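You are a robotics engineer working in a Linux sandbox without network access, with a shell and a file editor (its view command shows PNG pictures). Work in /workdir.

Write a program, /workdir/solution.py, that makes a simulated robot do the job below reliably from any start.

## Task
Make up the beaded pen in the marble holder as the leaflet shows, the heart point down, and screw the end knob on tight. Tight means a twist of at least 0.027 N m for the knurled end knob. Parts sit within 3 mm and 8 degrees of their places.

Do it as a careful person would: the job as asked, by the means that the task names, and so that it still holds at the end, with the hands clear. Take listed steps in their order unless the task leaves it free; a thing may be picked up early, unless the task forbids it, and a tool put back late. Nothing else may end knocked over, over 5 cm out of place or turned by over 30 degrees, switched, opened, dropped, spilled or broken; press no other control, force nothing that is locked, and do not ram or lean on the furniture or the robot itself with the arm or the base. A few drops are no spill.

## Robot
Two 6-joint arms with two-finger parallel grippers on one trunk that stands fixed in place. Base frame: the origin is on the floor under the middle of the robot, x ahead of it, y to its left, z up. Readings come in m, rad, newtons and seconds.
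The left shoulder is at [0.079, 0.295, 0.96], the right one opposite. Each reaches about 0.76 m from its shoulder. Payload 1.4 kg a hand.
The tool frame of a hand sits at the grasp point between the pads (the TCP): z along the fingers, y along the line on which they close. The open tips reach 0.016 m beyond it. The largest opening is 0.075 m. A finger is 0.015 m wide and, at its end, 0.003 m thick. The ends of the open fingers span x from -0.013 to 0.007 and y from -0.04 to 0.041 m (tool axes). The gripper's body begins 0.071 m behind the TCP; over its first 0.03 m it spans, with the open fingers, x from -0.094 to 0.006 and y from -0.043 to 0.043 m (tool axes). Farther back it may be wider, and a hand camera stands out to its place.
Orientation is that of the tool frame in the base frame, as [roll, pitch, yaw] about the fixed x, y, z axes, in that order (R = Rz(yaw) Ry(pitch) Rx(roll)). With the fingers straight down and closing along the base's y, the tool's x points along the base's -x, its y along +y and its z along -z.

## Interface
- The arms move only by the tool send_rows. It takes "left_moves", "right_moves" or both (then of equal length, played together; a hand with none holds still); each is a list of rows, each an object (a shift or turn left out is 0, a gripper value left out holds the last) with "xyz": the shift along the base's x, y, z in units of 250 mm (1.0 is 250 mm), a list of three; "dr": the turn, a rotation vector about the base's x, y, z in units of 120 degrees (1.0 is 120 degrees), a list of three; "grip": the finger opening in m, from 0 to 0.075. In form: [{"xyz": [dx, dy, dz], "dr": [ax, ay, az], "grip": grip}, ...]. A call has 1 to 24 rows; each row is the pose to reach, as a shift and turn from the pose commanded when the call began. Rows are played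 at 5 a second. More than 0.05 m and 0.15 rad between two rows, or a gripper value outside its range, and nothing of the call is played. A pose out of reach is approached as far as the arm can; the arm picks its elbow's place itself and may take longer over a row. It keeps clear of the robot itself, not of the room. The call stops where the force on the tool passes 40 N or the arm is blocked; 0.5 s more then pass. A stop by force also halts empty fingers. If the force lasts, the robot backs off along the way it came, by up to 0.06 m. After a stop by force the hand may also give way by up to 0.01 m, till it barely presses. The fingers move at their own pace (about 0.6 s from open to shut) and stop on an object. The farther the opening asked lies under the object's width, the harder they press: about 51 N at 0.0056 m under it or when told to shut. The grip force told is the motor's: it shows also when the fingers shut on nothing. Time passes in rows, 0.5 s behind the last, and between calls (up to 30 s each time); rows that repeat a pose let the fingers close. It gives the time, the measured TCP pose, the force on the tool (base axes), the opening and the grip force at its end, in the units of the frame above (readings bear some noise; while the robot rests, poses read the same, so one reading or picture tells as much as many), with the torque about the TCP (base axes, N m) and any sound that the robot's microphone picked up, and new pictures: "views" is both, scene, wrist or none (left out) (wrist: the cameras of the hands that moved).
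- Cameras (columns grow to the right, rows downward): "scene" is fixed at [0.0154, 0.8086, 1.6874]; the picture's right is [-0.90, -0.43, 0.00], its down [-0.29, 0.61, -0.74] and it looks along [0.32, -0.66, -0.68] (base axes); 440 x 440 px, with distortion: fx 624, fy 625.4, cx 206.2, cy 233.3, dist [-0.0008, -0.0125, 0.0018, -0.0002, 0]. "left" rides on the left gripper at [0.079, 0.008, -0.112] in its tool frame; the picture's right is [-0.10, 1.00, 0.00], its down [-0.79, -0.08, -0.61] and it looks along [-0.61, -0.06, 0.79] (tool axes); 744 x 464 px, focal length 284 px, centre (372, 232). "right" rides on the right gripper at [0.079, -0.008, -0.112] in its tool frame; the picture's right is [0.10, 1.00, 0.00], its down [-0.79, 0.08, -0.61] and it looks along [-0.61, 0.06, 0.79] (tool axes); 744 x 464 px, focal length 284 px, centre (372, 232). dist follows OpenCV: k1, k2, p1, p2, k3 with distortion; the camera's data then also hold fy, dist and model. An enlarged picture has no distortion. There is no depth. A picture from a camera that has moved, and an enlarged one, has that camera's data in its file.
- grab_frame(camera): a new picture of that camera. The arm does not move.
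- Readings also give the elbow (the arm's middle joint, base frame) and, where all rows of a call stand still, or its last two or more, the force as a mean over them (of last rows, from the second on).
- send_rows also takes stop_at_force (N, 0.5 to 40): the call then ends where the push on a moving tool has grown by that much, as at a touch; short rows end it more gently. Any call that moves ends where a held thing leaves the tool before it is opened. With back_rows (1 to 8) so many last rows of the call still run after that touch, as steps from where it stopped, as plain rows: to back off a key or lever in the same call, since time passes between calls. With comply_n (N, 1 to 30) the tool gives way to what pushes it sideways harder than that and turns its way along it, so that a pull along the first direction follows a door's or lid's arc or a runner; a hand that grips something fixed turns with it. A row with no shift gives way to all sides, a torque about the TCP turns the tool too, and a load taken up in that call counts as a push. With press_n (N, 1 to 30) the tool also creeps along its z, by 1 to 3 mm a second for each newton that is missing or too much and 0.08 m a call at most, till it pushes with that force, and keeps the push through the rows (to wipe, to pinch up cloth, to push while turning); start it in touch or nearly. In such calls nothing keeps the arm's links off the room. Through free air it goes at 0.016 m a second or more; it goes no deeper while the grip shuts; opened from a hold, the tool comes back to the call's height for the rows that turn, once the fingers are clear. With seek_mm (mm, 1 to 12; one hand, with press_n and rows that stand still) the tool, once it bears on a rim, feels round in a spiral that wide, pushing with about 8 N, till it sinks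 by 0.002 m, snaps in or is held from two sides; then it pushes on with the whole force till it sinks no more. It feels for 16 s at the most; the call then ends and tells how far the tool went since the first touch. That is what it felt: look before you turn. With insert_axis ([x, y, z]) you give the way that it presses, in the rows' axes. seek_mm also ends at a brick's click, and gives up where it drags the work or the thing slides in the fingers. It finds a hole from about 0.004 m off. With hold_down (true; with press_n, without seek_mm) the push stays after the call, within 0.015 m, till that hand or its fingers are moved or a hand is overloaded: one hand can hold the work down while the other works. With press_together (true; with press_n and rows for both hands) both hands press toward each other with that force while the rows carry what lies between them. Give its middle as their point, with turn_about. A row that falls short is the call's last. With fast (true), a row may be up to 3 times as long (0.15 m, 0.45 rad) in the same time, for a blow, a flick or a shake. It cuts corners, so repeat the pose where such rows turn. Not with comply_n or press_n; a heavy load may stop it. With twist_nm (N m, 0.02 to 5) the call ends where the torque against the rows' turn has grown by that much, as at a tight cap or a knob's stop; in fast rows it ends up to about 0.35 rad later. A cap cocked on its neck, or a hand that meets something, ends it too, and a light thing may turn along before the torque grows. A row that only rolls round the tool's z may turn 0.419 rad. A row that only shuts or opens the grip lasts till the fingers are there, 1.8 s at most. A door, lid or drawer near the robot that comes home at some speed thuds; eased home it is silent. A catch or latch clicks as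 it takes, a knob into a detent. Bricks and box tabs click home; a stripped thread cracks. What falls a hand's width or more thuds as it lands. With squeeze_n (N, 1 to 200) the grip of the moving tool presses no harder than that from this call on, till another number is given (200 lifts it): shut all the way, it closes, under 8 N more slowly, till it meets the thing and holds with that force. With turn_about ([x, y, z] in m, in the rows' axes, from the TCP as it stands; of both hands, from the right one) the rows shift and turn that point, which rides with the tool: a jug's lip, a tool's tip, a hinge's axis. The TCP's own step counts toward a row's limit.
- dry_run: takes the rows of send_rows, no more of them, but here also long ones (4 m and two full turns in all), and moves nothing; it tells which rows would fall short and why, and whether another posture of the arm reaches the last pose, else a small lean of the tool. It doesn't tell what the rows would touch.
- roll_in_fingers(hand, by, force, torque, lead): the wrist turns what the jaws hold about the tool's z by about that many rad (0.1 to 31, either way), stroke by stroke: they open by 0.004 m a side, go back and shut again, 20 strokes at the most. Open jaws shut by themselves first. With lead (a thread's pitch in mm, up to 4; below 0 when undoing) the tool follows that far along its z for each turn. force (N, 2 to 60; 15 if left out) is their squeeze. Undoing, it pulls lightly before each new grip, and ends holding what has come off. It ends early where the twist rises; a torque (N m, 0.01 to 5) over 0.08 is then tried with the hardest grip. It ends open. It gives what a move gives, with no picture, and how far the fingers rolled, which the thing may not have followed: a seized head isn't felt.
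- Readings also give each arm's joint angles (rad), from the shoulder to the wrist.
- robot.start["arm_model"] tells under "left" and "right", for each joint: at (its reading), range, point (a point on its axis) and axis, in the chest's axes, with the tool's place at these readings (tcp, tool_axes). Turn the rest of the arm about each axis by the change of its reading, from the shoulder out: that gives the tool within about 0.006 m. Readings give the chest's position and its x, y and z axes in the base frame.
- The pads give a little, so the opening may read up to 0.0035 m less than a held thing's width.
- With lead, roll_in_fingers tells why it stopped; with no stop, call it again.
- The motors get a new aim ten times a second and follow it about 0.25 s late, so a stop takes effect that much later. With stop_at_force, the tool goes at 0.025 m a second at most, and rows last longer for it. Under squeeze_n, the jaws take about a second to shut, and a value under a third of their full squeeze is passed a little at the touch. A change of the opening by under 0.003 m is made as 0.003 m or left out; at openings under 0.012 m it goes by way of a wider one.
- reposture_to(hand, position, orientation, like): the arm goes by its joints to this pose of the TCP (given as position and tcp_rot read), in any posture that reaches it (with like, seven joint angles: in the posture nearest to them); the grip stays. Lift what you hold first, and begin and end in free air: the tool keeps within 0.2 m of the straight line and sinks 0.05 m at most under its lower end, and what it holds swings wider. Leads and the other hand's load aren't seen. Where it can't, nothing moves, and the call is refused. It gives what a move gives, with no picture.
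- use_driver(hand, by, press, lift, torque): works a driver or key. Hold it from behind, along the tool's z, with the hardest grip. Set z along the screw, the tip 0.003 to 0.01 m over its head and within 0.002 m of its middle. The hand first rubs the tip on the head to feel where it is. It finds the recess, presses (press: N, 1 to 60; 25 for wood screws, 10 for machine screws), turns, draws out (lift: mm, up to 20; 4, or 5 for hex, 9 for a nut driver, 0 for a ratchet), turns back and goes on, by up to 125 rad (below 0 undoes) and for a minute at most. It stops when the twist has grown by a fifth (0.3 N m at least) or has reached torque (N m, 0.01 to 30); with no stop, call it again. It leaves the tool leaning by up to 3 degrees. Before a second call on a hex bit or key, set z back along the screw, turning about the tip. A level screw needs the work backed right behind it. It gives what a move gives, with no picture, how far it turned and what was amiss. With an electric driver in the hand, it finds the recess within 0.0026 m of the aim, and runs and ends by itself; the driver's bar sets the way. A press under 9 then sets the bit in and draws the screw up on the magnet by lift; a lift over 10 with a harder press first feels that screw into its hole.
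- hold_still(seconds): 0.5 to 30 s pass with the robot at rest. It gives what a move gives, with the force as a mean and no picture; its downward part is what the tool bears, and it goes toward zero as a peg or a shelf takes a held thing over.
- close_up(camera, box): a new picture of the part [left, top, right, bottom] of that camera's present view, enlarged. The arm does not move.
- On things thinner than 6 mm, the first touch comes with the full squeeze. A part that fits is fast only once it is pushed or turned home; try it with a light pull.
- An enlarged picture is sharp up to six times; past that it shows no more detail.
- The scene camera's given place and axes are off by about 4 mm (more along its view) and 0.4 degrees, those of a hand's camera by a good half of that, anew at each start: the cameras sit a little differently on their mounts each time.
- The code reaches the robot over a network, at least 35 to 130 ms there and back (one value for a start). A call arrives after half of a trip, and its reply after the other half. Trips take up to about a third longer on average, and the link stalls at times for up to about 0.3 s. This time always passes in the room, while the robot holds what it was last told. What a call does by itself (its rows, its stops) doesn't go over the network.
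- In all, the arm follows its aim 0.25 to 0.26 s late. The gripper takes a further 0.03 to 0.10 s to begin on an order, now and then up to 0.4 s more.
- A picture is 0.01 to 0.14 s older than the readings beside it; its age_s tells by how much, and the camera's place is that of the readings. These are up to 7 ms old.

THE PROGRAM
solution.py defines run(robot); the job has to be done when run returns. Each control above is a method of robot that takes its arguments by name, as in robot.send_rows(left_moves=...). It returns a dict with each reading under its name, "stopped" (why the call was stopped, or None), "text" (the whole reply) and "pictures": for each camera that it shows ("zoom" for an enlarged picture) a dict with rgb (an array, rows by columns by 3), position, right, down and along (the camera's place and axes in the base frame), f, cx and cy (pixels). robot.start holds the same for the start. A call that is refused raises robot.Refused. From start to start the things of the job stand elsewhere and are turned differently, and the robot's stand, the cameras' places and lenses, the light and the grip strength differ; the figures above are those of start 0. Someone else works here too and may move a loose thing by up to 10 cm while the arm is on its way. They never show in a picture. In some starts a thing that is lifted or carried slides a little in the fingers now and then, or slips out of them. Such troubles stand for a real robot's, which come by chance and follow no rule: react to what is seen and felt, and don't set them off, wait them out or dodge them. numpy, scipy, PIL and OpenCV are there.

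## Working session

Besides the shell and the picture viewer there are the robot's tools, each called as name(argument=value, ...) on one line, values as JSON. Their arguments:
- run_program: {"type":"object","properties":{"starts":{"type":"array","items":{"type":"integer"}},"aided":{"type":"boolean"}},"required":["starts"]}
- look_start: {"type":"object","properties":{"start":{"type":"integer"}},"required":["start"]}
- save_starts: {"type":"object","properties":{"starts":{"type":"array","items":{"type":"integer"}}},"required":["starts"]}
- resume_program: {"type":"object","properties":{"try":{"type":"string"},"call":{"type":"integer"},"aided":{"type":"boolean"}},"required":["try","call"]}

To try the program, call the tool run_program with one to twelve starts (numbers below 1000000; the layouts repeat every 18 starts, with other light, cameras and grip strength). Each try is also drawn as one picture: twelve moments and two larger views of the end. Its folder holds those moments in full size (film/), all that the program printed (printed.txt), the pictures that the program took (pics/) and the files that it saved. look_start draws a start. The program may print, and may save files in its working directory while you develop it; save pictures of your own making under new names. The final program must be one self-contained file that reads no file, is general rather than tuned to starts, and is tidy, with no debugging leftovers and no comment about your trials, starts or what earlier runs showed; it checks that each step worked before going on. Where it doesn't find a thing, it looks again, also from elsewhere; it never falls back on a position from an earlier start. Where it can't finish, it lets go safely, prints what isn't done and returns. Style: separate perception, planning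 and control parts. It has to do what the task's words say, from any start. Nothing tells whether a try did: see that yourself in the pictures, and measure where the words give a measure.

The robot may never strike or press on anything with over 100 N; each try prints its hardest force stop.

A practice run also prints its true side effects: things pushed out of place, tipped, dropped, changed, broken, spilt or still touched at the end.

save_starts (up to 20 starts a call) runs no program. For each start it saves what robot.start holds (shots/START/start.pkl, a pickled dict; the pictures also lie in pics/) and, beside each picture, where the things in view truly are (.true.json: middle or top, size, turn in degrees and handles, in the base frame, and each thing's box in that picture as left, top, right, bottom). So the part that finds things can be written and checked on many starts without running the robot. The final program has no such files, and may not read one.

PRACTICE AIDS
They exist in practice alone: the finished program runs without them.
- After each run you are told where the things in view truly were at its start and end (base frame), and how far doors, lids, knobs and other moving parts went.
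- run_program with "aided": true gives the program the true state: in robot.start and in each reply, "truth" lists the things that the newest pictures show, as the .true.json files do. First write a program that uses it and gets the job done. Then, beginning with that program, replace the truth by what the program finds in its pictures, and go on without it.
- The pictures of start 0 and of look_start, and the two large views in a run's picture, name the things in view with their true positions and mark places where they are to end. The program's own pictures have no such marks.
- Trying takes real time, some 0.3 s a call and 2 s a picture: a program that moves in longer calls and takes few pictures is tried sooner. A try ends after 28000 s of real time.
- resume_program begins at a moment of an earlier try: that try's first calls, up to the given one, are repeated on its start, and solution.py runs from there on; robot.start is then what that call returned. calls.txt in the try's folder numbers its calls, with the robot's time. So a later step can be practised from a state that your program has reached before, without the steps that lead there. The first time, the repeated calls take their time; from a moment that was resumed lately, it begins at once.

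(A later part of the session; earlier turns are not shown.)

```bash
cd /workdir; cat src/40_plan.py src/45_grasp.py
```

```text
# =============================================================================
# Planning: free space, routes and places to look from
# =============================================================================

FULL_OPENING = 0.075
TRAVEL_GAP, ARM_GAP = 0.025, 0.035      # kept from all things when travelling, and on top of that from the other arm
SURROUNDINGS = [Block(box_points(0.28, 1.4, 0, 0)[:4], 0.0, 0.90),          # the robot's own stand
                Wall(np.array([0, 0.62, 0]), np.array([0, -1.0, 0])), Wall(np.array([0, -0.62, 0]), np.array([0, 1.0, 0]))]

# Poses of the left hand from which the table is mapped: x, y, z, and yaw, tilt and lean in degrees.
SURVEY_POSES = ((0.28, 0.36, 1.02, 10, 5, 0), (0.39, 0.34, 0.95, -45, 25, 0), (0.38, 0.24, 1.02, 35, 25, -15),
                (0.28, 0.18, 0.94, -10, 22, 20), (0.39, 0.12, 0.93, 30, 20, 0), (0.37, 0.06, 1.02, -60, 5, -10),
                (0.30, 0.00, 0.96, 0, 5, 0), (0.38, -0.05, 0.98, -30, 30, 15))


def ground(height):
    return Block(np.zeros(2), 10.0, height)


@functools.cache
def hand_spheres(millimetres):
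    """Rows of x, y, z and radius that fill the fingers and their rail, finely at the tips."""
    spheres = []
    for piece, (spacing, radius) in zip(hand_pieces(millimetres / 1000),
                                        2 * [(0.004, 0.0), (0.011, 0.003), (0.025, 0.006)] + [(0.032, 0.008)]):
        corners = piece.reshape(2, 2, 2, 3)
        blends = [np.linspace([1, 0], [0, 1], 1 + int(np.ceil(norm(np.diff(corners, axis=k)).max() / spacing)))
                  for k in range(3)]
        centres = np.einsum("ai,bj,ck,ijkx->abcx", *blends, corners).reshape(-1, 3)
        spheres.append(np.column_stack([centres, np.full(len(centres), radius)]))
    return np.vstack(spheres)


@dataclass(eq=False)
class OtherArm:
    """The other arm as an obstacle."""

    centres: np.ndarray
    radii: np.ndarray

    def gap(self, points, radii=0.0):
        reach = self.radii[:, None] + np.max(radii) + ARM_GAP + FAR
        near = np.all((points > (self.centres - reach).min(0)) & (points < (self.centres + reach).max(0)), -1)
        gaps = np.full(points.shape[:-1], np.inf)
        gaps[near] = (cdist(points[near], self.centres) - self.radii).min(1) - ARM_GAP
        return np.minimum(gaps - radii, FAR)


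class Planner:
    """Finds postures and routes for one arm. A hand is described by its opening and its load, if any."""

    def __init__(self, model):
        self.model = model
        self.base = model.chain.points[0]
        self.mirror = np.sign(self.base[1])
        self.parked = model.joints_for(np.array([0.24, 0.40 * self.mirror, 1.0]), tool_rotation(0, 0))[0]

    def parked_obstacle(self):
        return self.as_obstacle(self.parked)

    def survey_postures(self, lowest, stray):
        """stray, from -1 to 1, shifts and turns all the poses a little."""
        for x, y, z, *angles in SURVEY_POSES:
            yaw, tilt, lean = np.radians(angles) * [self.mirror, 1, self.mirror]
            R = tool_rotation(yaw + 0.15 * stray, tilt) @ rot([lean, 0, 0])
            joints, reached = self.model.joints_for(np.array([x, (y + 0.03 * stray) * self.mirror, max(z, lowest)]), R)
            if reached:
                yield joints

    def postures(self, p, R, seed=None):
        """Joints for tool poses, and a cost that grows as they get awkward and is infinite where they fail."""
        q, reached = self.model.joints_for(p, R, seed)
        limits = self.model.chain.limits
        room = np.minimum(q - limits[:, 0], limits[:, 1] - q).min(-1)
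        strain = np.max([0 * room, (0.28 - room) / 0.22, (0.95 - q[..., 2]) / 0.5, (q[..., 2] - 2.3) / 0.55,
                         (np.abs(q[..., 4] - np.pi / 2) - 0.8) / 0.55], 0)
        return q, np.where(reached & (strain < 1), strain ** 2, np.inf)

    def spheres(self, joints, opening, load=None, coarse=False):
        """Centres and radii of spheres that cover the arm and its load."""
        p, R, points, _ = self.model.forward(np.asarray(joints))
        hand = ([(-0.044, 0, -0.07, 0.07), (-0.012, 0, -0.015, 0.025 + opening / 2)] if coarse
                else hand_spheres(round(1000 * opening)))
        camera = self.model.mount_place + [0.008, 0, -0.008]
        local = [hand, [(-0.044, 0, z, 0.035) for z in (-0.105, -0.135, -0.165, -0.195)],
                 [(*camera, 0.022)], [(x, 0, camera[2], 0.012) for x in (0.005, 0.025, 0.045, 0.062)]]
        if load:
            reach, radius = (ROD_TOP - 0.003, 0.006) if load.kind is BARREL else (0, norm(load.kind.points).max())
            local.append([(*(load.offset + z * load.turn[:, 2]), radius) for z in np.arange(-reach, reach + 1e-3, 0.019)])
        local = np.vstack(local)
        links = [(1, 2, share, 0.05) for share in ((0, 0.25, 0.5, 0.75) if coarse else (0.75,))]
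        links += [(2, 3, share, 0.05) for share in (0, 0.2, 0.4, 0.6, 0.8)] + [(3, 4, share, 0.042) for share in (0, 1)]
        centres = np.stack([(1 - share) * points[..., a, :] + share * points[..., b, :] for a, b, share, _ in links], -2)
        return (np.concatenate([p[..., None, :] + local[:, :3] @ np.swapaxes(R, -1, -2), centres], -2),
                np.r_[local[:, 3], [link[3] for link in links]])

    def as_obstacle(self, joints, opening=FULL_OPENING, load=None):
        """This arm in one or more postures, for the other arm to keep clear of."""
        centres, radii = self.spheres(joints, opening, load, coarse=True)
        return OtherArm(centres.reshape(-1, 3), np.broadcast_to(radii, centres.shape[:-1]).ravel())

    def gap(self, joints, obstacles, opening, load=None):
        """For each posture, how far the arm stays from the obstacles."""
        centres, radii = self.spheres(joints, opening, load)
        return np.min([thing.gap(centres, radii).min(-1) for thing in obstacles], 0).clip(None, FAR)

    def stations(self):
        """A stock of easy postures over the table, with their camera's place and axes."""
        x, y, z, yaw, tilt = np.random.default_rng(0).uniform([0.18, -0.45, 0.82, -1.3, -0.1],
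                                                              [0.62, 0.50, 1.08, 1.3, 1.2], (12000, 5)).T
        p = np.column_stack([x, y, z])
        R = tool_rotation(heading(p - self.base) + yaw, tilt)
        q, cost = self.postures(p, R)
        return (q[cost < 0.4], *self.model.camera(p[cost < 0.4], R[cost < 0.4]))

    def route(self, start, goal, obstacles, opening, load=None):
        """Postures between which the joints can run straight from start to goal, or None."""
        ends = np.array([start, goal])
        end_places, end_turns = self.model.pose(ends)
        end_gaps = self.gap(ends, obstacles, opening, load)

        def clear(joints):
            from_ends = norm(self.model.pose(joints)[0][:, None] - end_places)
            needed = (end_gaps - 0.003 + 0.2 * from_ends).min(1).clip(None, TRAVEL_GAP)
            return self.gap(joints, obstacles, opening, load) >= needed

        def passable(a, b):
            return clear(np.linspace(a, b, 3 + int(np.abs(b - a).max() / 0.03))).all()

        if passable(start, goal):
            return [goal]
        vias = [self.parked]
        for q, p, R in zip(ends, end_places, end_turns):
            up, back = combinations_of([0.04, 0.09, 0.16], [0.0, 0.05, 0.12])
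            lifted, cost = self.postures(p + up[:, None] * UP + back[:, None] * level(heading(self.base - p)),
                                         np.broadcast_to(R, (len(up), 3, 3)), q)
            vias += list(lifted[np.isfinite(cost)])
        stock = self.stations[0]
        vias = np.vstack([vias, stock[np.argsort(cdist(stock, ends).sum(1))[:800:16]]])
        nodes = np.vstack([ends, vias[clear(vias)]])
        places = self.model.pose(nodes)[0]
        lengths, checked = cdist(places, places) + 0.1 * cdist(nodes, nodes) + 0.08, {}
        while len(checked) < 250:
            total, before = dijkstra(lengths, indices=1, return_predecessors=True)
            if np.isinf(total[0]):
                break
            way = [0]
            while way[-1] != 1:
                way.append(before[way[-1]])
            for a, b in zip(way, way[1:]):
                if (a, b) not in checked:
                    checked[a, b] = passable(nodes[a], nodes[b])
                if not checked[a, b]:
                    lengths[a, b] = lengths[b, a] = np.inf
                    break
            else:
                return list(nodes[way[1:]])
        return None

    def outlooks(self, target, screens):
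        """Stations whose camera sees the target past the fingers and the screens, and its offset from the target."""
        joints, places, axes = self.stations
        right, down, depth = np.einsum("ni,nij->jn", target - places, axes)
        framed = (depth > 0.13) & (np.abs(right) < 0.8 * depth) & (np.abs(down + 0.45 * depth) < 0.17 * depth)
        joints, offsets = joints[framed], places[framed] - target
        line = target + np.linspace(0.1, 0.9, 33)[:, None, None] * offsets
        free = np.min([thing.gap(line).min(0) for thing in screens], 0) > 0.005
        return joints[free], offsets[free]

    def viewpoints(self, target, now, earlier, obstacles, screens, opening, load=None):
        """Postures for a close look at the target, best first, well off the earlier cameras' lines of sight."""
        joints, offsets = self.outlooks(target, screens)
        steepness = angle_between(offsets, UP) - np.radians(52 if earlier else 38)
        cost = 6 * np.abs(norm(offsets) - 0.2) + np.abs(steepness) + 0.12 * norm(joints - now)
        for place in earlier:
            cost += 3 * np.maximum(np.radians(50) - angle_between(offsets, place - target), 0)
        order = np.argsort(cost)[:40]
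        return [joints[k] for k in order if self.gap(joints[k], obstacles, opening, load) > TRAVEL_GAP]

    def watchpoints(self, target, part, worker_view, now, obstacles, screens):
        """Postures from which a part in the other hand and the target below it show best, each from another side.

        The line of sight has to cross that of the other hand's camera, and yet to pass between its fingers.
        """
        joints, offsets = self.outlooks(target, screens)
        across = np.abs(np.sin(heading(offsets) - heading(worker_view.place - target)))
        steep = np.maximum(np.radians(55) - angle_between(offsets, UP), 0)
        merit = across / np.maximum(norm(offsets), 0.25) * np.exp(-steep - 0.05 * norm(joints - now))
        sectors = np.round(heading(offsets) / np.radians(8))
        order = np.concatenate([[]] + [np.flatnonzero(sectors == sector)[np.argsort(-merit[sectors == sector])[:12]]
                                       for sector in set(sectors[across > 0.5])]).astype(int)
        order = order[self.gap(joints[order], obstacles, FULL_OPENING) > TRAVEL_GAP] if len(order) else order
        below, best = target + turned_solid([(4, 0), (4, -30)], 6), {}
        for k in order:
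            if len(best.setdefault(sectors[k], [])) < 4:
                view = View(self.model, joints[k], FULL_OPENING, None, worker_view.hands[0])
                merit[k] *= bulk_in_sight(view, part) * np.mean(~hidden(view, below, hand_solids(view))) ** 2
                best[sectors[k]].append(k)
        chosen = [max(ks, key=lambda k: merit[k]) for ks in best.values()]
        return [joints[k] for k in sorted(chosen, key=lambda k: -merit[k]) if merit[k] > 0]
# =============================================================================
# Planning: grasps, and where a held part goes
# =============================================================================

STANDOFF = 0.04         # the last stretch before a grasp or a release is straight down
HOVER = 0.010           # between a part and the pen or the holder while it is lined up
INSERTION = 0.026       # of the barrel into the socket before it is let go
FIRST_TURN = np.radians(30)     # of the knob before it is let go
FLIP = rot([np.pi, 0, 0])


@dataclass(eq=False)
class Grasp:
    planner: Planner
    load: Load
    flip: np.ndarray        # from the part's frame as it was found to its frame as it is held
    opening: float
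    cost: float

    def tool_pose(self, part):
        return self.load.tool_pose(part.p, part.R @ self.flip)

    def load_at(self, part, p, opening):
        """What the hand holds after shutting to that opening at that place."""
        planned_p, R = self.tool_pose(part)
        load = replace(self.load, offset=self.load.offset + (planned_p - p) @ R * [1, 0, 1])
        if not -0.0045 < opening - load.width < 0.002:
            raise Setback(f"the fingers have not got the {part.kind.name} properly")
        if part.kind is BARREL and (opening < 0.0103) != (load.width < 0.0103):     # flats for corners, or the reverse
            load.turn, load.width = load.turn @ spin(np.pi / 6), 0.0215 - load.width
        return load


def pad_point(R, height, opening):
    """Where to take a point at that height over a surface, as deep between the pads as the tips allow; or None."""
    lean = np.clip(-R[2, 0] / np.sin(np.radians(25)), -1, 1)
    for depth in PAD_DEPTHS:
        pad = np.array([0.001 + 0.33 * lean * (depth - 0.007), 0, depth])
        if height + ((fingertips(opening) - pad) @ R[2]).min() > 0.0002:
            return pad
    return None


def holds_for_pen(part):
    """Ways to hold a part with the jaws across its bore, as (flip, tool rotation, point, width, drawback)."""
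    kind = part.kind
    grips, tilts, flips = combinations_of(kind.grips, kind.tilts, [np.eye(3), FLIP][:1 + kind.reversible])
    R = part.R @ flips @ tool_rotation(np.radians(grips[:, 0]), np.radians(tilts))
    drawbacks = grips[:, 3] + 0.6 * R[:, 2, 1] ** 2 + ((tilts - (68 if kind is BARREL else 25)) / 50) ** 2
    return zip(flips, R, part.p + grips[:, 2:3] * part.axis, grips[:, 1], drawbacks)


def loose_holds(part):
    """Ways to hold a part with level jaws, good enough to move it elsewhere on the table."""
    upright = part.axis[2] > 0.9
    steps = np.arange(0, 360, 15 if part.kind.is_ball or upright and part.kind is not HEART else 90)
    for yaw, tilt in zip(*combinations_of(np.radians(steps), np.radians([-15, 0, 15, 30, 40, 47]))):
        R = tool_rotation(heading(part.R[:, 1]) + yaw, tilt)
        width, endwise = np.ptp(part.points @ R[:, 1]), not part.kind.is_ball and abs(R[:, 1] @ part.axis) > 0.5
        if width > 0.04:
            continue
        for aside in (0, -0.003, 0.003) if endwise else (0,):
            point = part.at(0 if endwise else part.kind.grips[0][2]) + aside * np.cross(R[:, 1], UP)
            yield np.eye(3), R, point, width, 0.3 * endwise + 100 * abs(aside)


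def candidate_grasps(planner, part, holds, floor):
    """Each hold whose fingertips stay above the floor, with roomy and with snug jaws, cheapest first."""
    grasps = []
    for flip, R, point, width, drawback in holds:
        if R[2, 2] > -0.55 or abs(R[2, 1]) > 0.55:
            continue
        swerve = abs(wrap(np.arctan2(-R[0, 1], R[1, 1]) - heading(point - planner.base)))
        for spare, snugness in ((0.012, 0.0), (0.006, 0.25)):
            pad = pad_point(R, point[2] - floor, width + spare)
            if pad is not None and swerve < 2.3:
                load = Load(part.kind, pad + (part.p - point) @ R, R.T @ part.R @ flip, width, R)
                cost = drawback + snugness + 30 * (pad[2] - PAD_DEPTHS[0]) + 0.15 * swerve
                grasps.append(Grasp(planner, load, flip, round(width + spare, 3), cost))
    return sorted(grasps, key=lambda grasp: grasp.cost)


def find_grasps(planner, scene, part, holds, other_arm, onward_cost=lambda load: 0.0, worst=np.inf):
    """The cheapest holds that the arm can take without touching anything else, best first."""
    support = scene.support(part)
    if support and part.kind is BARREL:
        floor, sunk = part.foot - REST_BED, 0.0
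    else:       # the map is taken to be out by as much as the part's foot is off its support
        floor, sunk = part.foot, (support.top if support else scene.table) - part.foot
    around = scene.obstacles(without=(part, support)) + SURROUNDINGS + [other_arm]
    lifts = (sunk + np.array([0, 0.3, 1]) * STANDOFF)[:, None, None] * UP
    waiting, found = candidate_grasps(planner, part, holds, floor), []
    while waiting and waiting[0].cost < min([worst] + [grasp.cost for grasp in found]):
        batch, waiting = waiting[:48], waiting[48:]
        p, R = map(np.array, zip(*(grasp.tool_pose(part) for grasp in batch)))
        joints, strain = planner.postures(p + lifts, R)
        for opening in {grasp.opening for grasp in batch}:
            chosen = np.flatnonzero(np.isfinite(strain.max(0)) & [grasp.opening == opening for grasp in batch])
            if len(chosen):
                gaps = planner.gap(joints[:, chosen], around, opening).min(0)
                clear = (gaps > 0.001) & (planner.gap(joints[0, chosen], [ground(floor + sunk)], opening) > 0)
                for k, gap in zip(chosen[clear], gaps[clear]):
                    cost = batch[k].cost + strain[:, k].max() + 1.5 * max(1 - gap / 0.009, 0) ** 2
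                    if cost < worst and np.isfinite(onward_cost(batch[k].load)):
                        found.append(replace(batch[k], cost=cost + onward_cost(batch[k].load)))
    return sorted(found, key=lambda grasp: grasp.cost)


def target_of(scene, kind, count):
    """Where a part goes on: the point that its lower end has to pass, and how far past that it is carried."""
    if kind is BARREL:
        return scene.holder, INSERTION
    return scene.pen.at(ROD_TOP), 0.002 if kind is KNOB else ROD_TOP - stack_top(count) - 0.003


def plan_delivery(planner, scene, load, count, other_arm):
    """The cost and the part's rotation of the best way to bring a load to the pen or the holder."""
    kind = load.kind
    target, travel = target_of(scene, kind, count)
    turns = spin(scene.socket_yaw + np.arange(6) * np.pi / 3 if kind is BARREL else np.radians(np.arange(0, 360, 10)))
    heights = kind.height / 2 + np.array([HOVER + 0.02, 0, -travel])
    p, R = load.tool_pose(target + heights[:, None, None] * UP, turns)
    joints, strain = planner.postures(p, R)
    costs = strain.max(0) + 0.3 * np.abs(wrap(heading(np.cross(R[:, :, 1], UP)) - heading(target - planner.base)))
    chosen = np.flatnonzero(np.isfinite(costs))
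    if len(chosen):
        around = scene.obstacles(without=(scene.pen,)) + SURROUNDINGS + [ground(scene.table), other_arm]
        gap = planner.gap(joints[:, chosen], around, load.width + 0.012).min(0)
        costs[chosen] += np.where(gap > 0.004, np.maximum(1 - gap / 0.02, 0) ** 2, np.inf)
    if kind is KNOB:
        costs = np.maximum(costs, np.roll(costs, round(np.degrees(FIRST_TURN) / 10)))
    return costs.min(), turns[costs.argmin()]


def free_spots(scene):
    """Places on the bare table, among the known things and well clear of each."""
    known = [np.atleast_2d(block.corners)[:, :2] for block in scene.blocks if block.top < scene.table + HOLDER_HEIGHT]
    known += [point[:2] for point in [scene.holder] + scene.soundings + [p.p for p in scene.parts if p.identified]]
    hull = cv2.convexHull(np.vstack(known).astype(np.float32))[:, 0]
    room = ndimage.distance_transform_edt(scene.bare)[::10, ::10] * CELL
    spots = GRID[::10, ::10][room > 0.025]
    spots = np.column_stack([spots, np.full(len(spots), scene.table + 0.002)])
    apart = np.min([thing.gap(spots) for thing in scene.obstacles()], 0)
    return spots[(apart > 0.03) & (Block(hull.astype(float), 0.015, 0.0).aside(spots) < 0)]


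def plan_put_downs(planner, scene, load, other_arm):
    """Ways to set a load down on the table as it lay, or a round bead in any steady way: (cost, tool pose, part)."""
    spots, turns = free_spots(scene), spin(np.radians(np.arange(0, 360, 30))) @ load.picked_with
    if load.kind.is_ball:
        turns = np.vstack([turns, tool_rotation(*combinations_of(np.radians(np.arange(-150, 181, 30)),
                                                                 np.radians([-25, -10, 10, 30, 45])))])
        slope = np.abs(turns[:, 2] @ load.turn[:, 2])
        turns = turns[(slope > np.cos(np.radians(14))) | (slope < np.cos(np.radians(60)))]
    if not len(spots) or not len(turns):
        return []
    spots, R = combinations_of(spots[np.argsort(norm(spots[:, :2] - [0.42, 0.05]))[:60:2]], turns)
    lowest = np.vstack([load.offset + load.kind.points @ load.turn.T, fingertips(load.width + 0.008)])
    p = spots - apply(R, load.offset)
    p[:, 2] = scene.table - (R[:, 2] @ lowest.T).min(1)
    joints, strain = planner.postures(np.array([p + 0.002 * UP, p + STANDOFF * UP]), R)
    chosen = np.flatnonzero(np.isfinite(strain.max(0)))
    if not len(chosen):
        return []
    gap = planner.gap(joints[:, chosen], scene.obstacles() + SURROUNDINGS + [other_arm], load.width + 0.012, load).min(0)
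    under = planner.gap(joints[0, chosen], [ground(scene.table)], load.width + 0.008)
    ways = []
    for k in chosen[(gap > 0.008) & (under > 0)]:
        part = load.part(p[k], R[k])
        if load.kind.is_ball:
            part.R = np.eye(3) if abs(part.axis[2]) > 0.9 else lying_along(part.axis * np.sign(part.axis[2] + 1e-9))
        cost = strain[:, k].max() + 3 * norm(spots[k, :2] - [0.42, 0.05]) + 0.5 * load.kind.is_ball * (part.axis[2] < 0.9)
        ways.append((cost, (p[k] + (scene.table_at(p[k]) - scene.table) * UP, R[k]), part))
    return sorted(ways, key=lambda way: way[0])


class FetchPlan:
    """Works out which arm takes a part and how, and whether the part must first be moved to a better place."""

    DETOUR = 1.2        # the cost of setting a part down and taking it again

    def __init__(self, planners, scene, count):
        self.scene, self.count, self.deliveries = scene, count, {}
        self.arms = [(one, other.parked_obstacle) for one, other in (planners, planners[::-1])]

    def delivery_cost(self, planner, other_arm, load):
        key = (planner, *np.round(load.turn[:, 2], 2), round(load.width, 4))
        if key not in self.deliveries:
            self.deliveries[key] = plan_delivery(planner, self.scene, load, self.count, other_arm)[0]
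        return self.deliveries[key]

    def direct(self, scene, part):
        """The cost and the grasp of the best way straight to the pen."""
        best = (np.inf, None)
        for planner, other_arm in sorted(self.arms, key=lambda arm: norm(arm[0].base - part.p)):
            onward = functools.partial(self.delivery_cost, planner, other_arm)
            for grasp in find_grasps(planner, scene, part, holds_for_pen(part), other_arm, onward, best[0])[:1]:
                best = min(best, (grasp.cost, grasp), key=lambda way: way[0])
        return best

    def detours(self, scene, part):
        """Some ways by way of a free spot, as (cost, grasp, tool pose at the spot). The part is taken in that scene."""
        emptied = replace(self.scene, parts=[other for other in self.scene.parts if other is not part])
        for planner, other_arm in self.arms:
            grasps = find_grasps(planner, scene, part, loose_holds(part), other_arm)
            for grasp in grasps[:12:3] if part.kind.is_ball else grasps[:1]:
                tried = set()
                for cost, pose, moved in plan_put_downs(planner, emptied, grasp.load, other_arm):
                    way = (*np.round(1.6 * moved.axis), *np.round(moved.p[:2] / 0.12))
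                    if way not in tried and len(tried) < (4 if part.kind.is_ball else 14):
                        tried.add(way)
                        yield self.DETOUR + 0.5 * (grasp.cost + cost) + self.direct(emptied, moved)[0], grasp, pose

    def best(self, part, may_detour):
        """The grasp, and the tool pose at which to set the part down if it cannot go straight to the pen."""
        cost, grasp = self.direct(self.scene, part)
        ways = [(cost, grasp, None)]
        if cost > self.DETOUR + 0.8 and (may_detour or grasp is None):
            ways += self.detours(self.scene, part)
        cost, grasp, pose = min(ways, key=lambda way: way[0])
        if np.isinf(cost):
            raise Setback(f"there is no way to take the {part.kind.name}")
        return grasp, pose


def plan_clearing(planners, scene, part):
    """The grasp and the put-down pose for a part that the standing pen would make hard to take; else None."""
    later = replace(scene, pen=standing_pen(scene.holder))
    plan = FetchPlan(planners, later, BEADS.index(part.kind) if part.kind in BEADS else len(BEADS))
    cost = plan.direct(later, part)[0]
    if cost < plan.DETOUR + 0.8:
        return None
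    return min([(cost, None)] + [(cost, way) for cost, *way in plan.detours(scene, part)], key=lambda way: way[0])[1]


def plan_strokes(planner, scene, other_arm):
    """The best clockwise sweep for turning the knob: its cost, the tool's rotations along it, and the pad point."""
    around = scene.obstacles(without=(scene.pen,)) + SURROUNDINGS + [ground(scene.table), other_arm]
    knob = scene.pen.at(KNOB_SEAT + KNOB.grips[0][2])
    yaws = heading(knob - planner.base) + np.radians(np.arange(110, -111, -10))
    best = (np.inf, None, None)
    for tilt in np.radians([10, 20, 30, 40, 50, 60]):
        R = tool_rotation(yaws, tilt)
        pad = pad_point(R[0], 0.0065, 0.014)
        joints, strain = planner.postures(knob - R @ pad, R)
        strain[planner.gap(joints, around, 0.03) < 0.015] = np.inf
        for steps in range(4, 11):
            for first in range(len(yaws) - steps):
                cost = strain[first:first + steps + 1].max() + 6 / steps + 0.5 * tilt + 0.01 * abs(first + steps / 2 - 11)
                if cost < best[0]:
                    best = (cost, R[first:first + steps + 1], pad)
    return best
```

```bash
cd /workdir; cat src/30_fit.py src/35_locate.py
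```

```text
# =============================================================================
# Perception: fitting a part's outline
# =============================================================================

CHROMAS = {"purple": (0.20, -0.38), "green": (-0.36, 0.22), "red": (1.0, -0.22), "pink": (0.45, -0.15),
           "wood": (0.25, 0.40)}


def chroma(rgb):
    """Log ratios red to green and green to blue, which shading leaves alone."""
    logs = np.log(np.asarray(rgb, np.float32) + 10)
    return logs[..., :2] - logs[..., 1:]


def likeness(view, colour):
    """For each pixel, from 0 to 1, how much it has the colour."""
    if colour not in view.cache:
        warm, yellow = np.moveaxis(chroma(view.rgb) - view.model.white, -1, 0)
        if colour == "gold":
            value = (yellow - 0.33 - 1.5 * np.maximum(np.abs(warm - 0.22) - 0.15, 0)) / 0.35
        else:
            x, y = np.array(CHROMAS[colour]) / np.sum(np.square(CHROMAS[colour]))
            along, across = x * warm + y * yellow, np.abs(x * yellow - y * warm)
            value = (along - 1.2 * np.maximum(across - 0.15, 0) - 0.2) / 0.5
            if colour == "pink":
                value = np.minimum(value, (2.0 - along) / 0.4)
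        view.cache[colour] = np.clip(value, 0, 1).astype(np.float32)
    return view.cache[colour]


def hidden(view, points, solids):
    """Whether one of the convex solids, given by their face planes, lies between the camera and each point."""
    covered = np.zeros(len(points), bool)
    for planes in solids:
        start = planes[:, :3] @ view.place + planes[:, 3]
        rate = (points - view.place) @ planes[:, :3].T
        crossing = -start / np.where(np.abs(rate) < 1e-9, 1e-9, rate)
        enters = np.where(rate < 0, crossing, 0).max(1)
        leaves = np.where(rate >= 0, crossing, 1).min(1)
        covered |= np.maximum(enters, 0) < np.minimum(leaves, 1)
    return covered


def hand_solids(view):
    """Face planes of the hands as they stood when the picture was taken, a little enlarged."""
    if "hands" not in view.cache:
        view.cache["hands"] = [ConvexHull(p + piece @ R.T).equations - [0, 0, 0, margin]
                               for (p, R, opening), margin in zip(view.hands, (0.0007, 0.0015))
                               for piece in hand_pieces(opening)]
    return view.cache["hands"]


def outline(view, pieces, p, R):
    """Samples along the visible outline of each piece: colour, points, pixels and outward normals.

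    A piece without a colour only hides others.
    """
    placed = [p + points @ R.T for _, points in pieces]
    distances = [norm(points.mean(0) - view.place) for points in placed]
    rims = []
    for points in placed:
        pixels = view.project(points)
        order = cv2.convexHull(pixels.astype(np.float32), returnPoints=False).ravel()
        sides = np.roll(pixels[order], -1, 0) - pixels[order]
        rims.append((points[order], pixels[order], sides, unit(sides[:, ::-1] * [1, -1])))
    samples = []
    for k, ((colour, _), (corners, pixels, sides, normals)) in enumerate(zip(pieces, rims)):
        if colour is None:
            continue
        ends = np.r_[0, np.cumsum(norm(sides))]
        count = int(np.clip(ends[-1] / 4, 24, 500))
        at = (np.arange(count) + 0.5) / count * ends[-1]
        side = np.clip(np.searchsorted(ends, at) - 1, 0, len(sides) - 1)
        share = ((at - ends[side]) / np.maximum(np.diff(ends)[side], 1e-9))[:, None]
        points = corners[side] + share * (np.roll(corners, -1, 0) - corners)[side]
        seen = view.project(points)
        keep = view.inside(seen, 3) & (view.depth(points) > 0.03)
        for other, (_, other_pixels, _, other_normals) in enumerate(rims):
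            if other != k and (pieces[other][0] == colour or distances[other] < distances[k]):
                keep &= (seen @ other_normals.T - np.sum(other_pixels * other_normals, 1)).max(1) > 1.0
        keep[keep] = ~hidden(view, points[keep], hand_solids(view))
        if keep.any():
            samples.append((colour, points[keep], seen[keep], normals[side][keep]))
    return samples


def bulk_in_sight(view, part):
    """How well the visible outline of a held part fixes it sideways, even if it sits a little deeper in the fingers."""
    deeper = part.p - 0.002 * view.other_hand[1][:, 2]
    sideways = unit(view.project(deeper + 0.001 * np.cross(view.place - deeper, UP)) - view.project(deeper))
    facing = np.concatenate([[0.0]] + [normals @ sideways for *_, normals in outline(view, part.kind.pieces, deeper, part.R)])
    return np.sum(facing ** 2) ** 0.5 + 0.5 * min(np.sum(facing.clip(0) ** 2), np.sum(facing.clip(None, 0) ** 2)) ** 0.5 \
        + 0.1 * min(len(facing), 24)


def find_steps(view, image, pixels, normals, reach, window):
    """Along each normal: how far off the image falls most clearly, and by how much. Lengths are in pixels."""
    step = max(0.5, min(reach, window) / 6)
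    half, span = int(np.ceil(reach / step)), max(2, int(round(window / step)))
    offsets = (np.arange(-half - span, half + span) + 0.5) * step
    values = view.sample(image, pixels[:, None] + offsets[:, None] * normals[:, None])
    sums = np.hstack([np.zeros((len(values), 1)), np.cumsum(values, 1)])
    falls = (2 * sums[:, span:-span] - sums[:, :-2 * span] - sums[:, 2 * span:]) / span
    places = np.arange(-half, half + 1) * step
    best = np.clip(np.argmax(falls * (1 - 0.4 * (places / places[-1]) ** 2), 1), 1, 2 * half - 1)
    before, peak, after = (falls[np.arange(len(falls)), best + k] for k in (-1, 0, 1))
    between = np.clip(0.5 * (after - before) / np.maximum(2 * peak - before - after, 1e-3), -1, 1)
    return places[best] + between * step, peak


def best_shift(view, pieces, p, R, reach):
    """The displacement in pixels, within about reach metres, at which the outline finds most of its colour edge."""
    scale = view.f / max(view.depth(p), 0.05)
    steps = np.arange(-reach, reach + 1e-6, 0.0005) * scale
    shifts = np.stack(np.meshgrid(steps, steps), -1).reshape(-1, 1, 2)
    scores, count = np.zeros(len(shifts)), 0
    for colour, _, pixels, normals in outline(view, pieces, p, R):
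        image = cv2.GaussianBlur(likeness(view, colour), None, 0.0003 * scale)
        every = max(1, len(pixels) // 40)
        inner, outer = (view.sample(image, shifts + (pixels + side * 0.0006 * scale * normals)[::every])
                        for side in (-1, 1))
        scores += every * np.clip(inner - 2 * outer, -0.2, 0.5).sum(1)
        count += len(pixels)
    return shifts[np.argmax(scores - 0.04 * count * (norm(shifts[:, 0]) / steps[-1]) ** 2), 0]


def spill(view, pieces, p, R):
    """The share of the outline beyond which the part's colour goes on."""
    step = 0.0015 * view.f / view.depth(p)
    beyond = [view.sample(likeness(view, colour), (pixels + step * normals)[None])[0] > 0.5
              for colour, _, pixels, normals in outline(view, pieces, p, R)]
    return float(np.mean(np.concatenate(beyond))) if beyond else 0.0


@dataclass
class Fit:
    p: np.ndarray
    R: np.ndarray
    support: float          # share of the visible outline that the pictures bear out
    supports: list          # the same for each picture
    views: list             # the pictures, displaced so that they agree


def spread_about(axes, shift, turn):
    """Information matrix of a pose that is known to these shifts and turns along the given axes."""
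    weights = [axes @ np.diag(np.broadcast_to(spread, 3) ** -2.0) @ axes.T for spread in (shift, turn)]
    return np.block([[weights[0], np.zeros((3, 3))], [np.zeros((3, 3)), weights[1]]])


def fit_outline(pieces, views, p, R, prior, reach=0.006, slack=0.001):
    """Move a guessed pose till the part's outline lies on its colour edges in all the pictures.

    prior is the guess's information matrix. Each picture may be displaced by about slack, and blur and shading
    may make the part look a little fatter or leaner in it.
    """
    guess_p, guess_R = p, R
    scales = np.array([view.f / max(view.depth(p), 0.05) for view in views])
    flaws = np.array([(*best_shift(view, pieces, p, R, reach), 0.0) for view in views])     # shift and swell, in pixels
    spreads = np.column_stack([slack * scales, slack * scales, 0.0002 * scales])
    for search in (0.002, 0.002, 0.0016, 0.0012, 0.001, 0.0008, 0.0008):
        normal = np.diag(np.r_[np.zeros(6), spreads.ravel() ** -2.0])
        normal[:6, :6] = prior
        pull = -normal @ np.r_[p - guess_p, rotvec(R @ guess_R.T), flaws.ravel()]
        agreeing, seen = np.zeros(len(views)), np.zeros(len(views))
        for k, (view, scale) in enumerate(zip(views, scales)):
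            for colour, points, pixels, normals in outline(view, pieces, p, R):
                misses, falls = find_steps(view, likeness(view, colour), pixels + flaws[k, :2] + flaws[k, 2] * normals,
                                           normals, max(search * scale, 2.5), max(0.0008 * scale, 1.5))
                local = (points - view.place) @ view.axes
                along = np.column_stack([normals, -np.sum(normals * local[:, :2], 1) / local[:, 2]])
                along = along @ view.axes.T * view.f / local[:, 2:]
                slopes = np.zeros((len(points), len(pull)))
                slopes[:, :6] = np.hstack([along, np.cross(points - p, along)])
                slopes[:, 6 + 3 * k:8 + 3 * k], slopes[:, 8 + 3 * k] = normals, 1.0
                tolerance = max(0.3 * search * scale, 1.0)
                weights = np.clip((falls - 0.15) / 0.4, 0, 1) / (1 + (misses / tolerance) ** 2) ** 2
                weights /= 5 * max(0.00015 * scale, 0.8) ** 2
                normal += (slopes.T * weights) @ slopes
                pull += slopes.T @ (weights * misses)
                agreeing[k] += np.sum((falls > 0.25) & (np.abs(misses) < max(0.0005 * scale, 1.3)))
                seen[k] += len(points)
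        change = np.linalg.solve(normal, pull)
        p, R, flaws = p + change[:3], rot(change[3:6]) @ R, flaws + change[6:].reshape(-1, 3)
        flaws[:, 2] = np.clip(flaws[:, 2], -2 * spreads[:, 2], 2 * spreads[:, 2])
    supports = agreeing / np.maximum(seen, 12)
    support = float(np.average(supports, weights=np.minimum(seen, 30) + 1e-6))
    return Fit(p, R, support, list(supports), [view.shifted(flaw[:2]) for view, flaw in zip(views, flaws)])
# =============================================================================
# Perception: exact poses from enlarged pictures
# =============================================================================

FOUND = 0.45        # share of its outline that has to show for a part to count as seen


def shade(view, point, metres):
    """The picture's brightness on a log scale, smoothed over that much at the point's distance."""
    grey = np.log(view.rgb.mean(2, dtype=np.float32) + 10)
    return cv2.GaussianBlur(grey, None, max(metres * view.f / view.depth(point), 0.5))


def find_bore(views, centre):
    """The direction of a round bead's bore, from the dark mouths that show and those that fail to."""
    k = np.arange(2500) + 0.5
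    axes = level(k * 2.399963) * np.sqrt(1 - (k / len(k)) ** 2)[:, None] + (k / len(k))[:, None] * UP
    first = unit(np.cross(axes, [0.6, 0.8, 0.0]))
    angles = np.arange(10)[:, None] * np.pi / 5
    around = np.cos(angles) * first[:, None] + np.sin(angles) * np.cross(axes, first)[:, None]
    scores = np.zeros(len(axes))
    for view in views:
        toward, image = unit(view.place - centre), shade(view, centre, 0.0003)
        facing = axes @ toward
        ends = (axes * np.sign(facing)[:, None])[:, None]
        mouth = view.sample(image, view.project(centre + 0.006 * ends + 0.0011 * around)).mean(1)
        rim = view.sample(image, view.project(centre + 0.007 * ends + 0.0033 * around))
        contrast = np.clip(np.percentile(rim, 25, axis=1) - mouth, 0, 1.2)
        scores += np.clip((np.abs(facing) - 0.2) / 0.35, 0, 1) * (contrast - 0.15)
    weights = np.maximum(scores - scores.max() + 0.1, 0) * (np.abs(axes @ axes[scores.argmax()]) > 0.97)
    axis = np.linalg.eigh((axes.T * weights) @ axes)[1][:, -1]
    return axis * np.sign(axis[2] + 1e-9)


def lying_along(axis):
    """A part's frame with its bore along the axis and its y level."""
    return spin(heading(axis)) @ rot([0, angle_between(axis, UP), 0])


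def resting_guesses(sighting):
    """Each part that has the sighted colour, in each way in which it may lie."""
    if sighting.kind is BARREL:
        turned = [spin(end + nudge) @ sighting.R for end in (0, np.pi) for nudge in (-0.09, 0, 0.09)]
        return [(Part(BARREL, sighting.p - PINK_MIDDLE * R[:, 2], R), 0.05) for R in turned]
    return [(Part(kind, sighting.p, spin(np.radians(yaw)) @ rot(turn)), 0.2 if period else 0.001)
            for kind in (PURPLE, GREEN, HEART, SPACER, KNOB) if kind.colour == sighting.kind.colour
            for turn, period in kind.rests for yaw in range(0, period or 1, 30)]


def identify(views, sighting):
    """The part that enlarged pictures from different sides show at a sighted place, or None."""
    best, best_score = None, FOUND
    for guess, yaw_spread in resting_guesses(sighting):
        prior = spread_about(np.eye(3), 0.006, [0.015, 0.015, yaw_spread])
        fit = fit_outline(guess.kind.pieces, views, guess.p, guess.R, prior, reach=0.010, slack=0.0005)
        excess = max(spill(view, guess.kind.pieces, fit.p, fit.R) for view in fit.views)
        score = fit.support - excess + 0.03 * (guess.axis[2] > 0.99)
        if score > best_score and min(fit.supports) > 0.6 * FOUND:
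            best, best_score = (guess, fit), score
    if best is None:
        return None
    guess, fit = best
    R = spin(heading((fit.R @ guess.R.T)[:, 0])) @ guess.R
    if guess.kind.is_ball:
        axis = find_bore(fit.views, fit.p)
        R = np.eye(3) if axis[2] > np.cos(np.radians(25)) else lying_along(axis)
    return Part(guess.kind, fit.p, R, True)


def relocate(views, part):
    """A resting part's pose as the last picture shows it, with the earlier ones for depth; None if it is gone."""
    turning = not part.kind.is_ball and (part.axis[2] < 0.99 or part.kind is HEART)
    prior = spread_about(np.eye(3), 0.004, [0.002, 0.002, 0.05 if turning else 0.002])
    slack = [0.0007 if view.model is views[-1].model else 0.002 for view in views[:-1]] + [0.0001]
    fit = fit_outline(part.kind.pieces, views, part.p, part.R, prior, slack=slack)
    shown = fit.supports[-1] - spill(fit.views[-1], part.kind.pieces, fit.p, fit.R)
    return replace(part, p=fit.p, R=fit.R) if shown > 0.9 * FOUND else None


def socket_in(view, guess):
    """The ray to the socket's mouth and the heading of one of its flats, or None if it does not show."""
    def shifts_within(reach, step):
        steps = np.arange(-reach, reach + 1e-6, step) * view.f / view.depth(guess)
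        return np.stack(np.meshgrid(steps, steps), -1).reshape(-1, 1, 2)

    def values(points, shifts):
        return view.sample(image, view.project(guess + points.reshape(-1, 3)) + shifts)

    image, shifts = shade(view, guess, 0.0002), shifts_within(0.012, 0.0005)
    disc, ring = turned_solid([(1.5, -1.5), (3.5, -1.5)], 12), turned_solid([(9, 0), (11, 0)], 12)
    darkness = np.median(values(ring, shifts), 1) - values(disc, shifts).mean(1)
    if darkness.max() < 0.45:
        return None
    shifts, image = shifts[darkness.argmax()] + shifts_within(0.002, 0.0002), np.exp(image / 2)
    yaws, scores = np.radians(np.arange(0, 60, 2)), []
    for yaw in yaws:
        out, along = (level(yaw + start + np.arange(6) * np.pi / 3)[:, None] for start in (0, np.pi / 2))
        edges = np.array([apothem * (out + np.linspace(-0.45, 0.45, 6)[:, None] * along) + z * UP
                          for apothem, z in ((0.00525, -0.00155), (0.0068, 0.0))])
        steps = values(edges + 0.0003 * out, shifts) - values(edges - 0.0003 * out, shifts)
        scores.append(np.sqrt(np.abs(steps.reshape(len(shifts), 12, -1).mean(2))).sum(1))
    k, j = np.unravel_index(np.argmax(scores), (len(yaws), len(shifts)))
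    return view.ray(view.project(guess) + shifts[j, 0]), yaws[k]


def locate_socket(views, guess):
    """The socket's mouth and the heading of one of its flats, or None."""
    seen = [socket_in(view, guess) for view in views]
    if any(item is None for item in seen):
        return None
    rays, yaws = map(np.array, zip(*seen))
    return nearest_point(np.array([view.place for view in views]), rays), np.angle(np.exp(6j * yaws).sum()) / 6


def relocate_socket(views, guess):
    """The socket's mouth from flat views, in which its heading is hard to tell."""
    socket = locate_socket(views, guess)
    if socket is None or norm(socket[0] - guess) > 0.008:
        raise Setback("the holder is not where it stood")
    return socket[0]


def locate_load(views, load):
    """The held part, from the holding hand's picture and then the watching one's, and the pictures made to agree.

    The part may have slid along the pads, and turned about the line on which they close.
    """
    own, kind = views[0], load.kind
    part, pieces = load.part(own.tcp, own.tool), kind.pieces
    if kind.soft:
        squash = np.eye(3) - max(0.0, 1 - own.opening / load.width) * np.outer(load.turn[1], load.turn[1])
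        pieces = tuple((colour, points @ squash) for colour, points in pieces)

    def fit_turned(angle, slid):
        turn, pad = rot(angle * own.tool[:, 1]), own.tcp + PAD_DEPTHS[0] * own.tool[:, 2]
        prior = spread_about(own.tool, [slid, 0.0007, slid], 0.002 if kind.is_ball else [0.015, 25 * slid, 0.015])
        return fit_outline(pieces, views, pad + turn @ (part.p - pad), turn @ part.R, prior, 0.010, [0.0002, 0.003])

    fit = fit_turned(0.0, 0.002)
    if min(fit.supports) < 0.65:
        angles = np.radians([0] if kind.is_ball else np.arange(-3, 4) * (4 if kind is BARREL else 15))
        other = max((fit_turned(angle, 0.005) for angle in angles), key=lambda other: sum(other.supports))
        fit = other if sum(other.supports) > sum(fit.supports) + 0.2 else fit
    if min(fit.supports) < 0.7 * FOUND:
        raise Setback(f"the {kind.name} does not show between the fingers")
    return replace(part, p=fit.p, R=fit.R), fit.views


def locate_pen(views, pen, count, before=None, slack=0.00005):
    """The standing pen with so many beads on, and the pictures made to agree. before is a part that hides some of it."""
    pieces = pen_pieces(count) + (((None, (before.points - pen.p) @ pen.R),) if before else ())
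    prior = spread_about(np.eye(3), 0.004, [0.025, 0.025, 0.002])
    fit = fit_outline(pieces, views, pen.p, pen.R, prior, reach=0.008, slack=slack)
    if min(fit.supports) < 0.6 * FOUND:
        raise Setback("the pen is not where it stood")
    return replace(pen, p=fit.p, R=fit.R), fit.views


def height_on_pen(views, pen, kind, expected):
    """How high in the barrel's frame a part of this kind sits on the rod, if it is near that height; else None."""
    prior = spread_about(pen.R, [0.0007, 0.0007, 0.004], [0.02, 0.02, 0.2 if kind is HEART else 0.002])
    fits = [fit_outline(kind.pieces, views, pen.at(expected), pen.R @ spin(np.radians(yaw)), prior, 0.005, 0.0003)
            for yaw in range(0, kind.rests[0][1] or 1, 30)]
    fit = max(fits, key=lambda fit: fit.support)
    offset = (fit.p - pen.p) @ pen.R
    return offset[2] if fit.support > FOUND and norm(offset[:2]) < 0.002 else None
```

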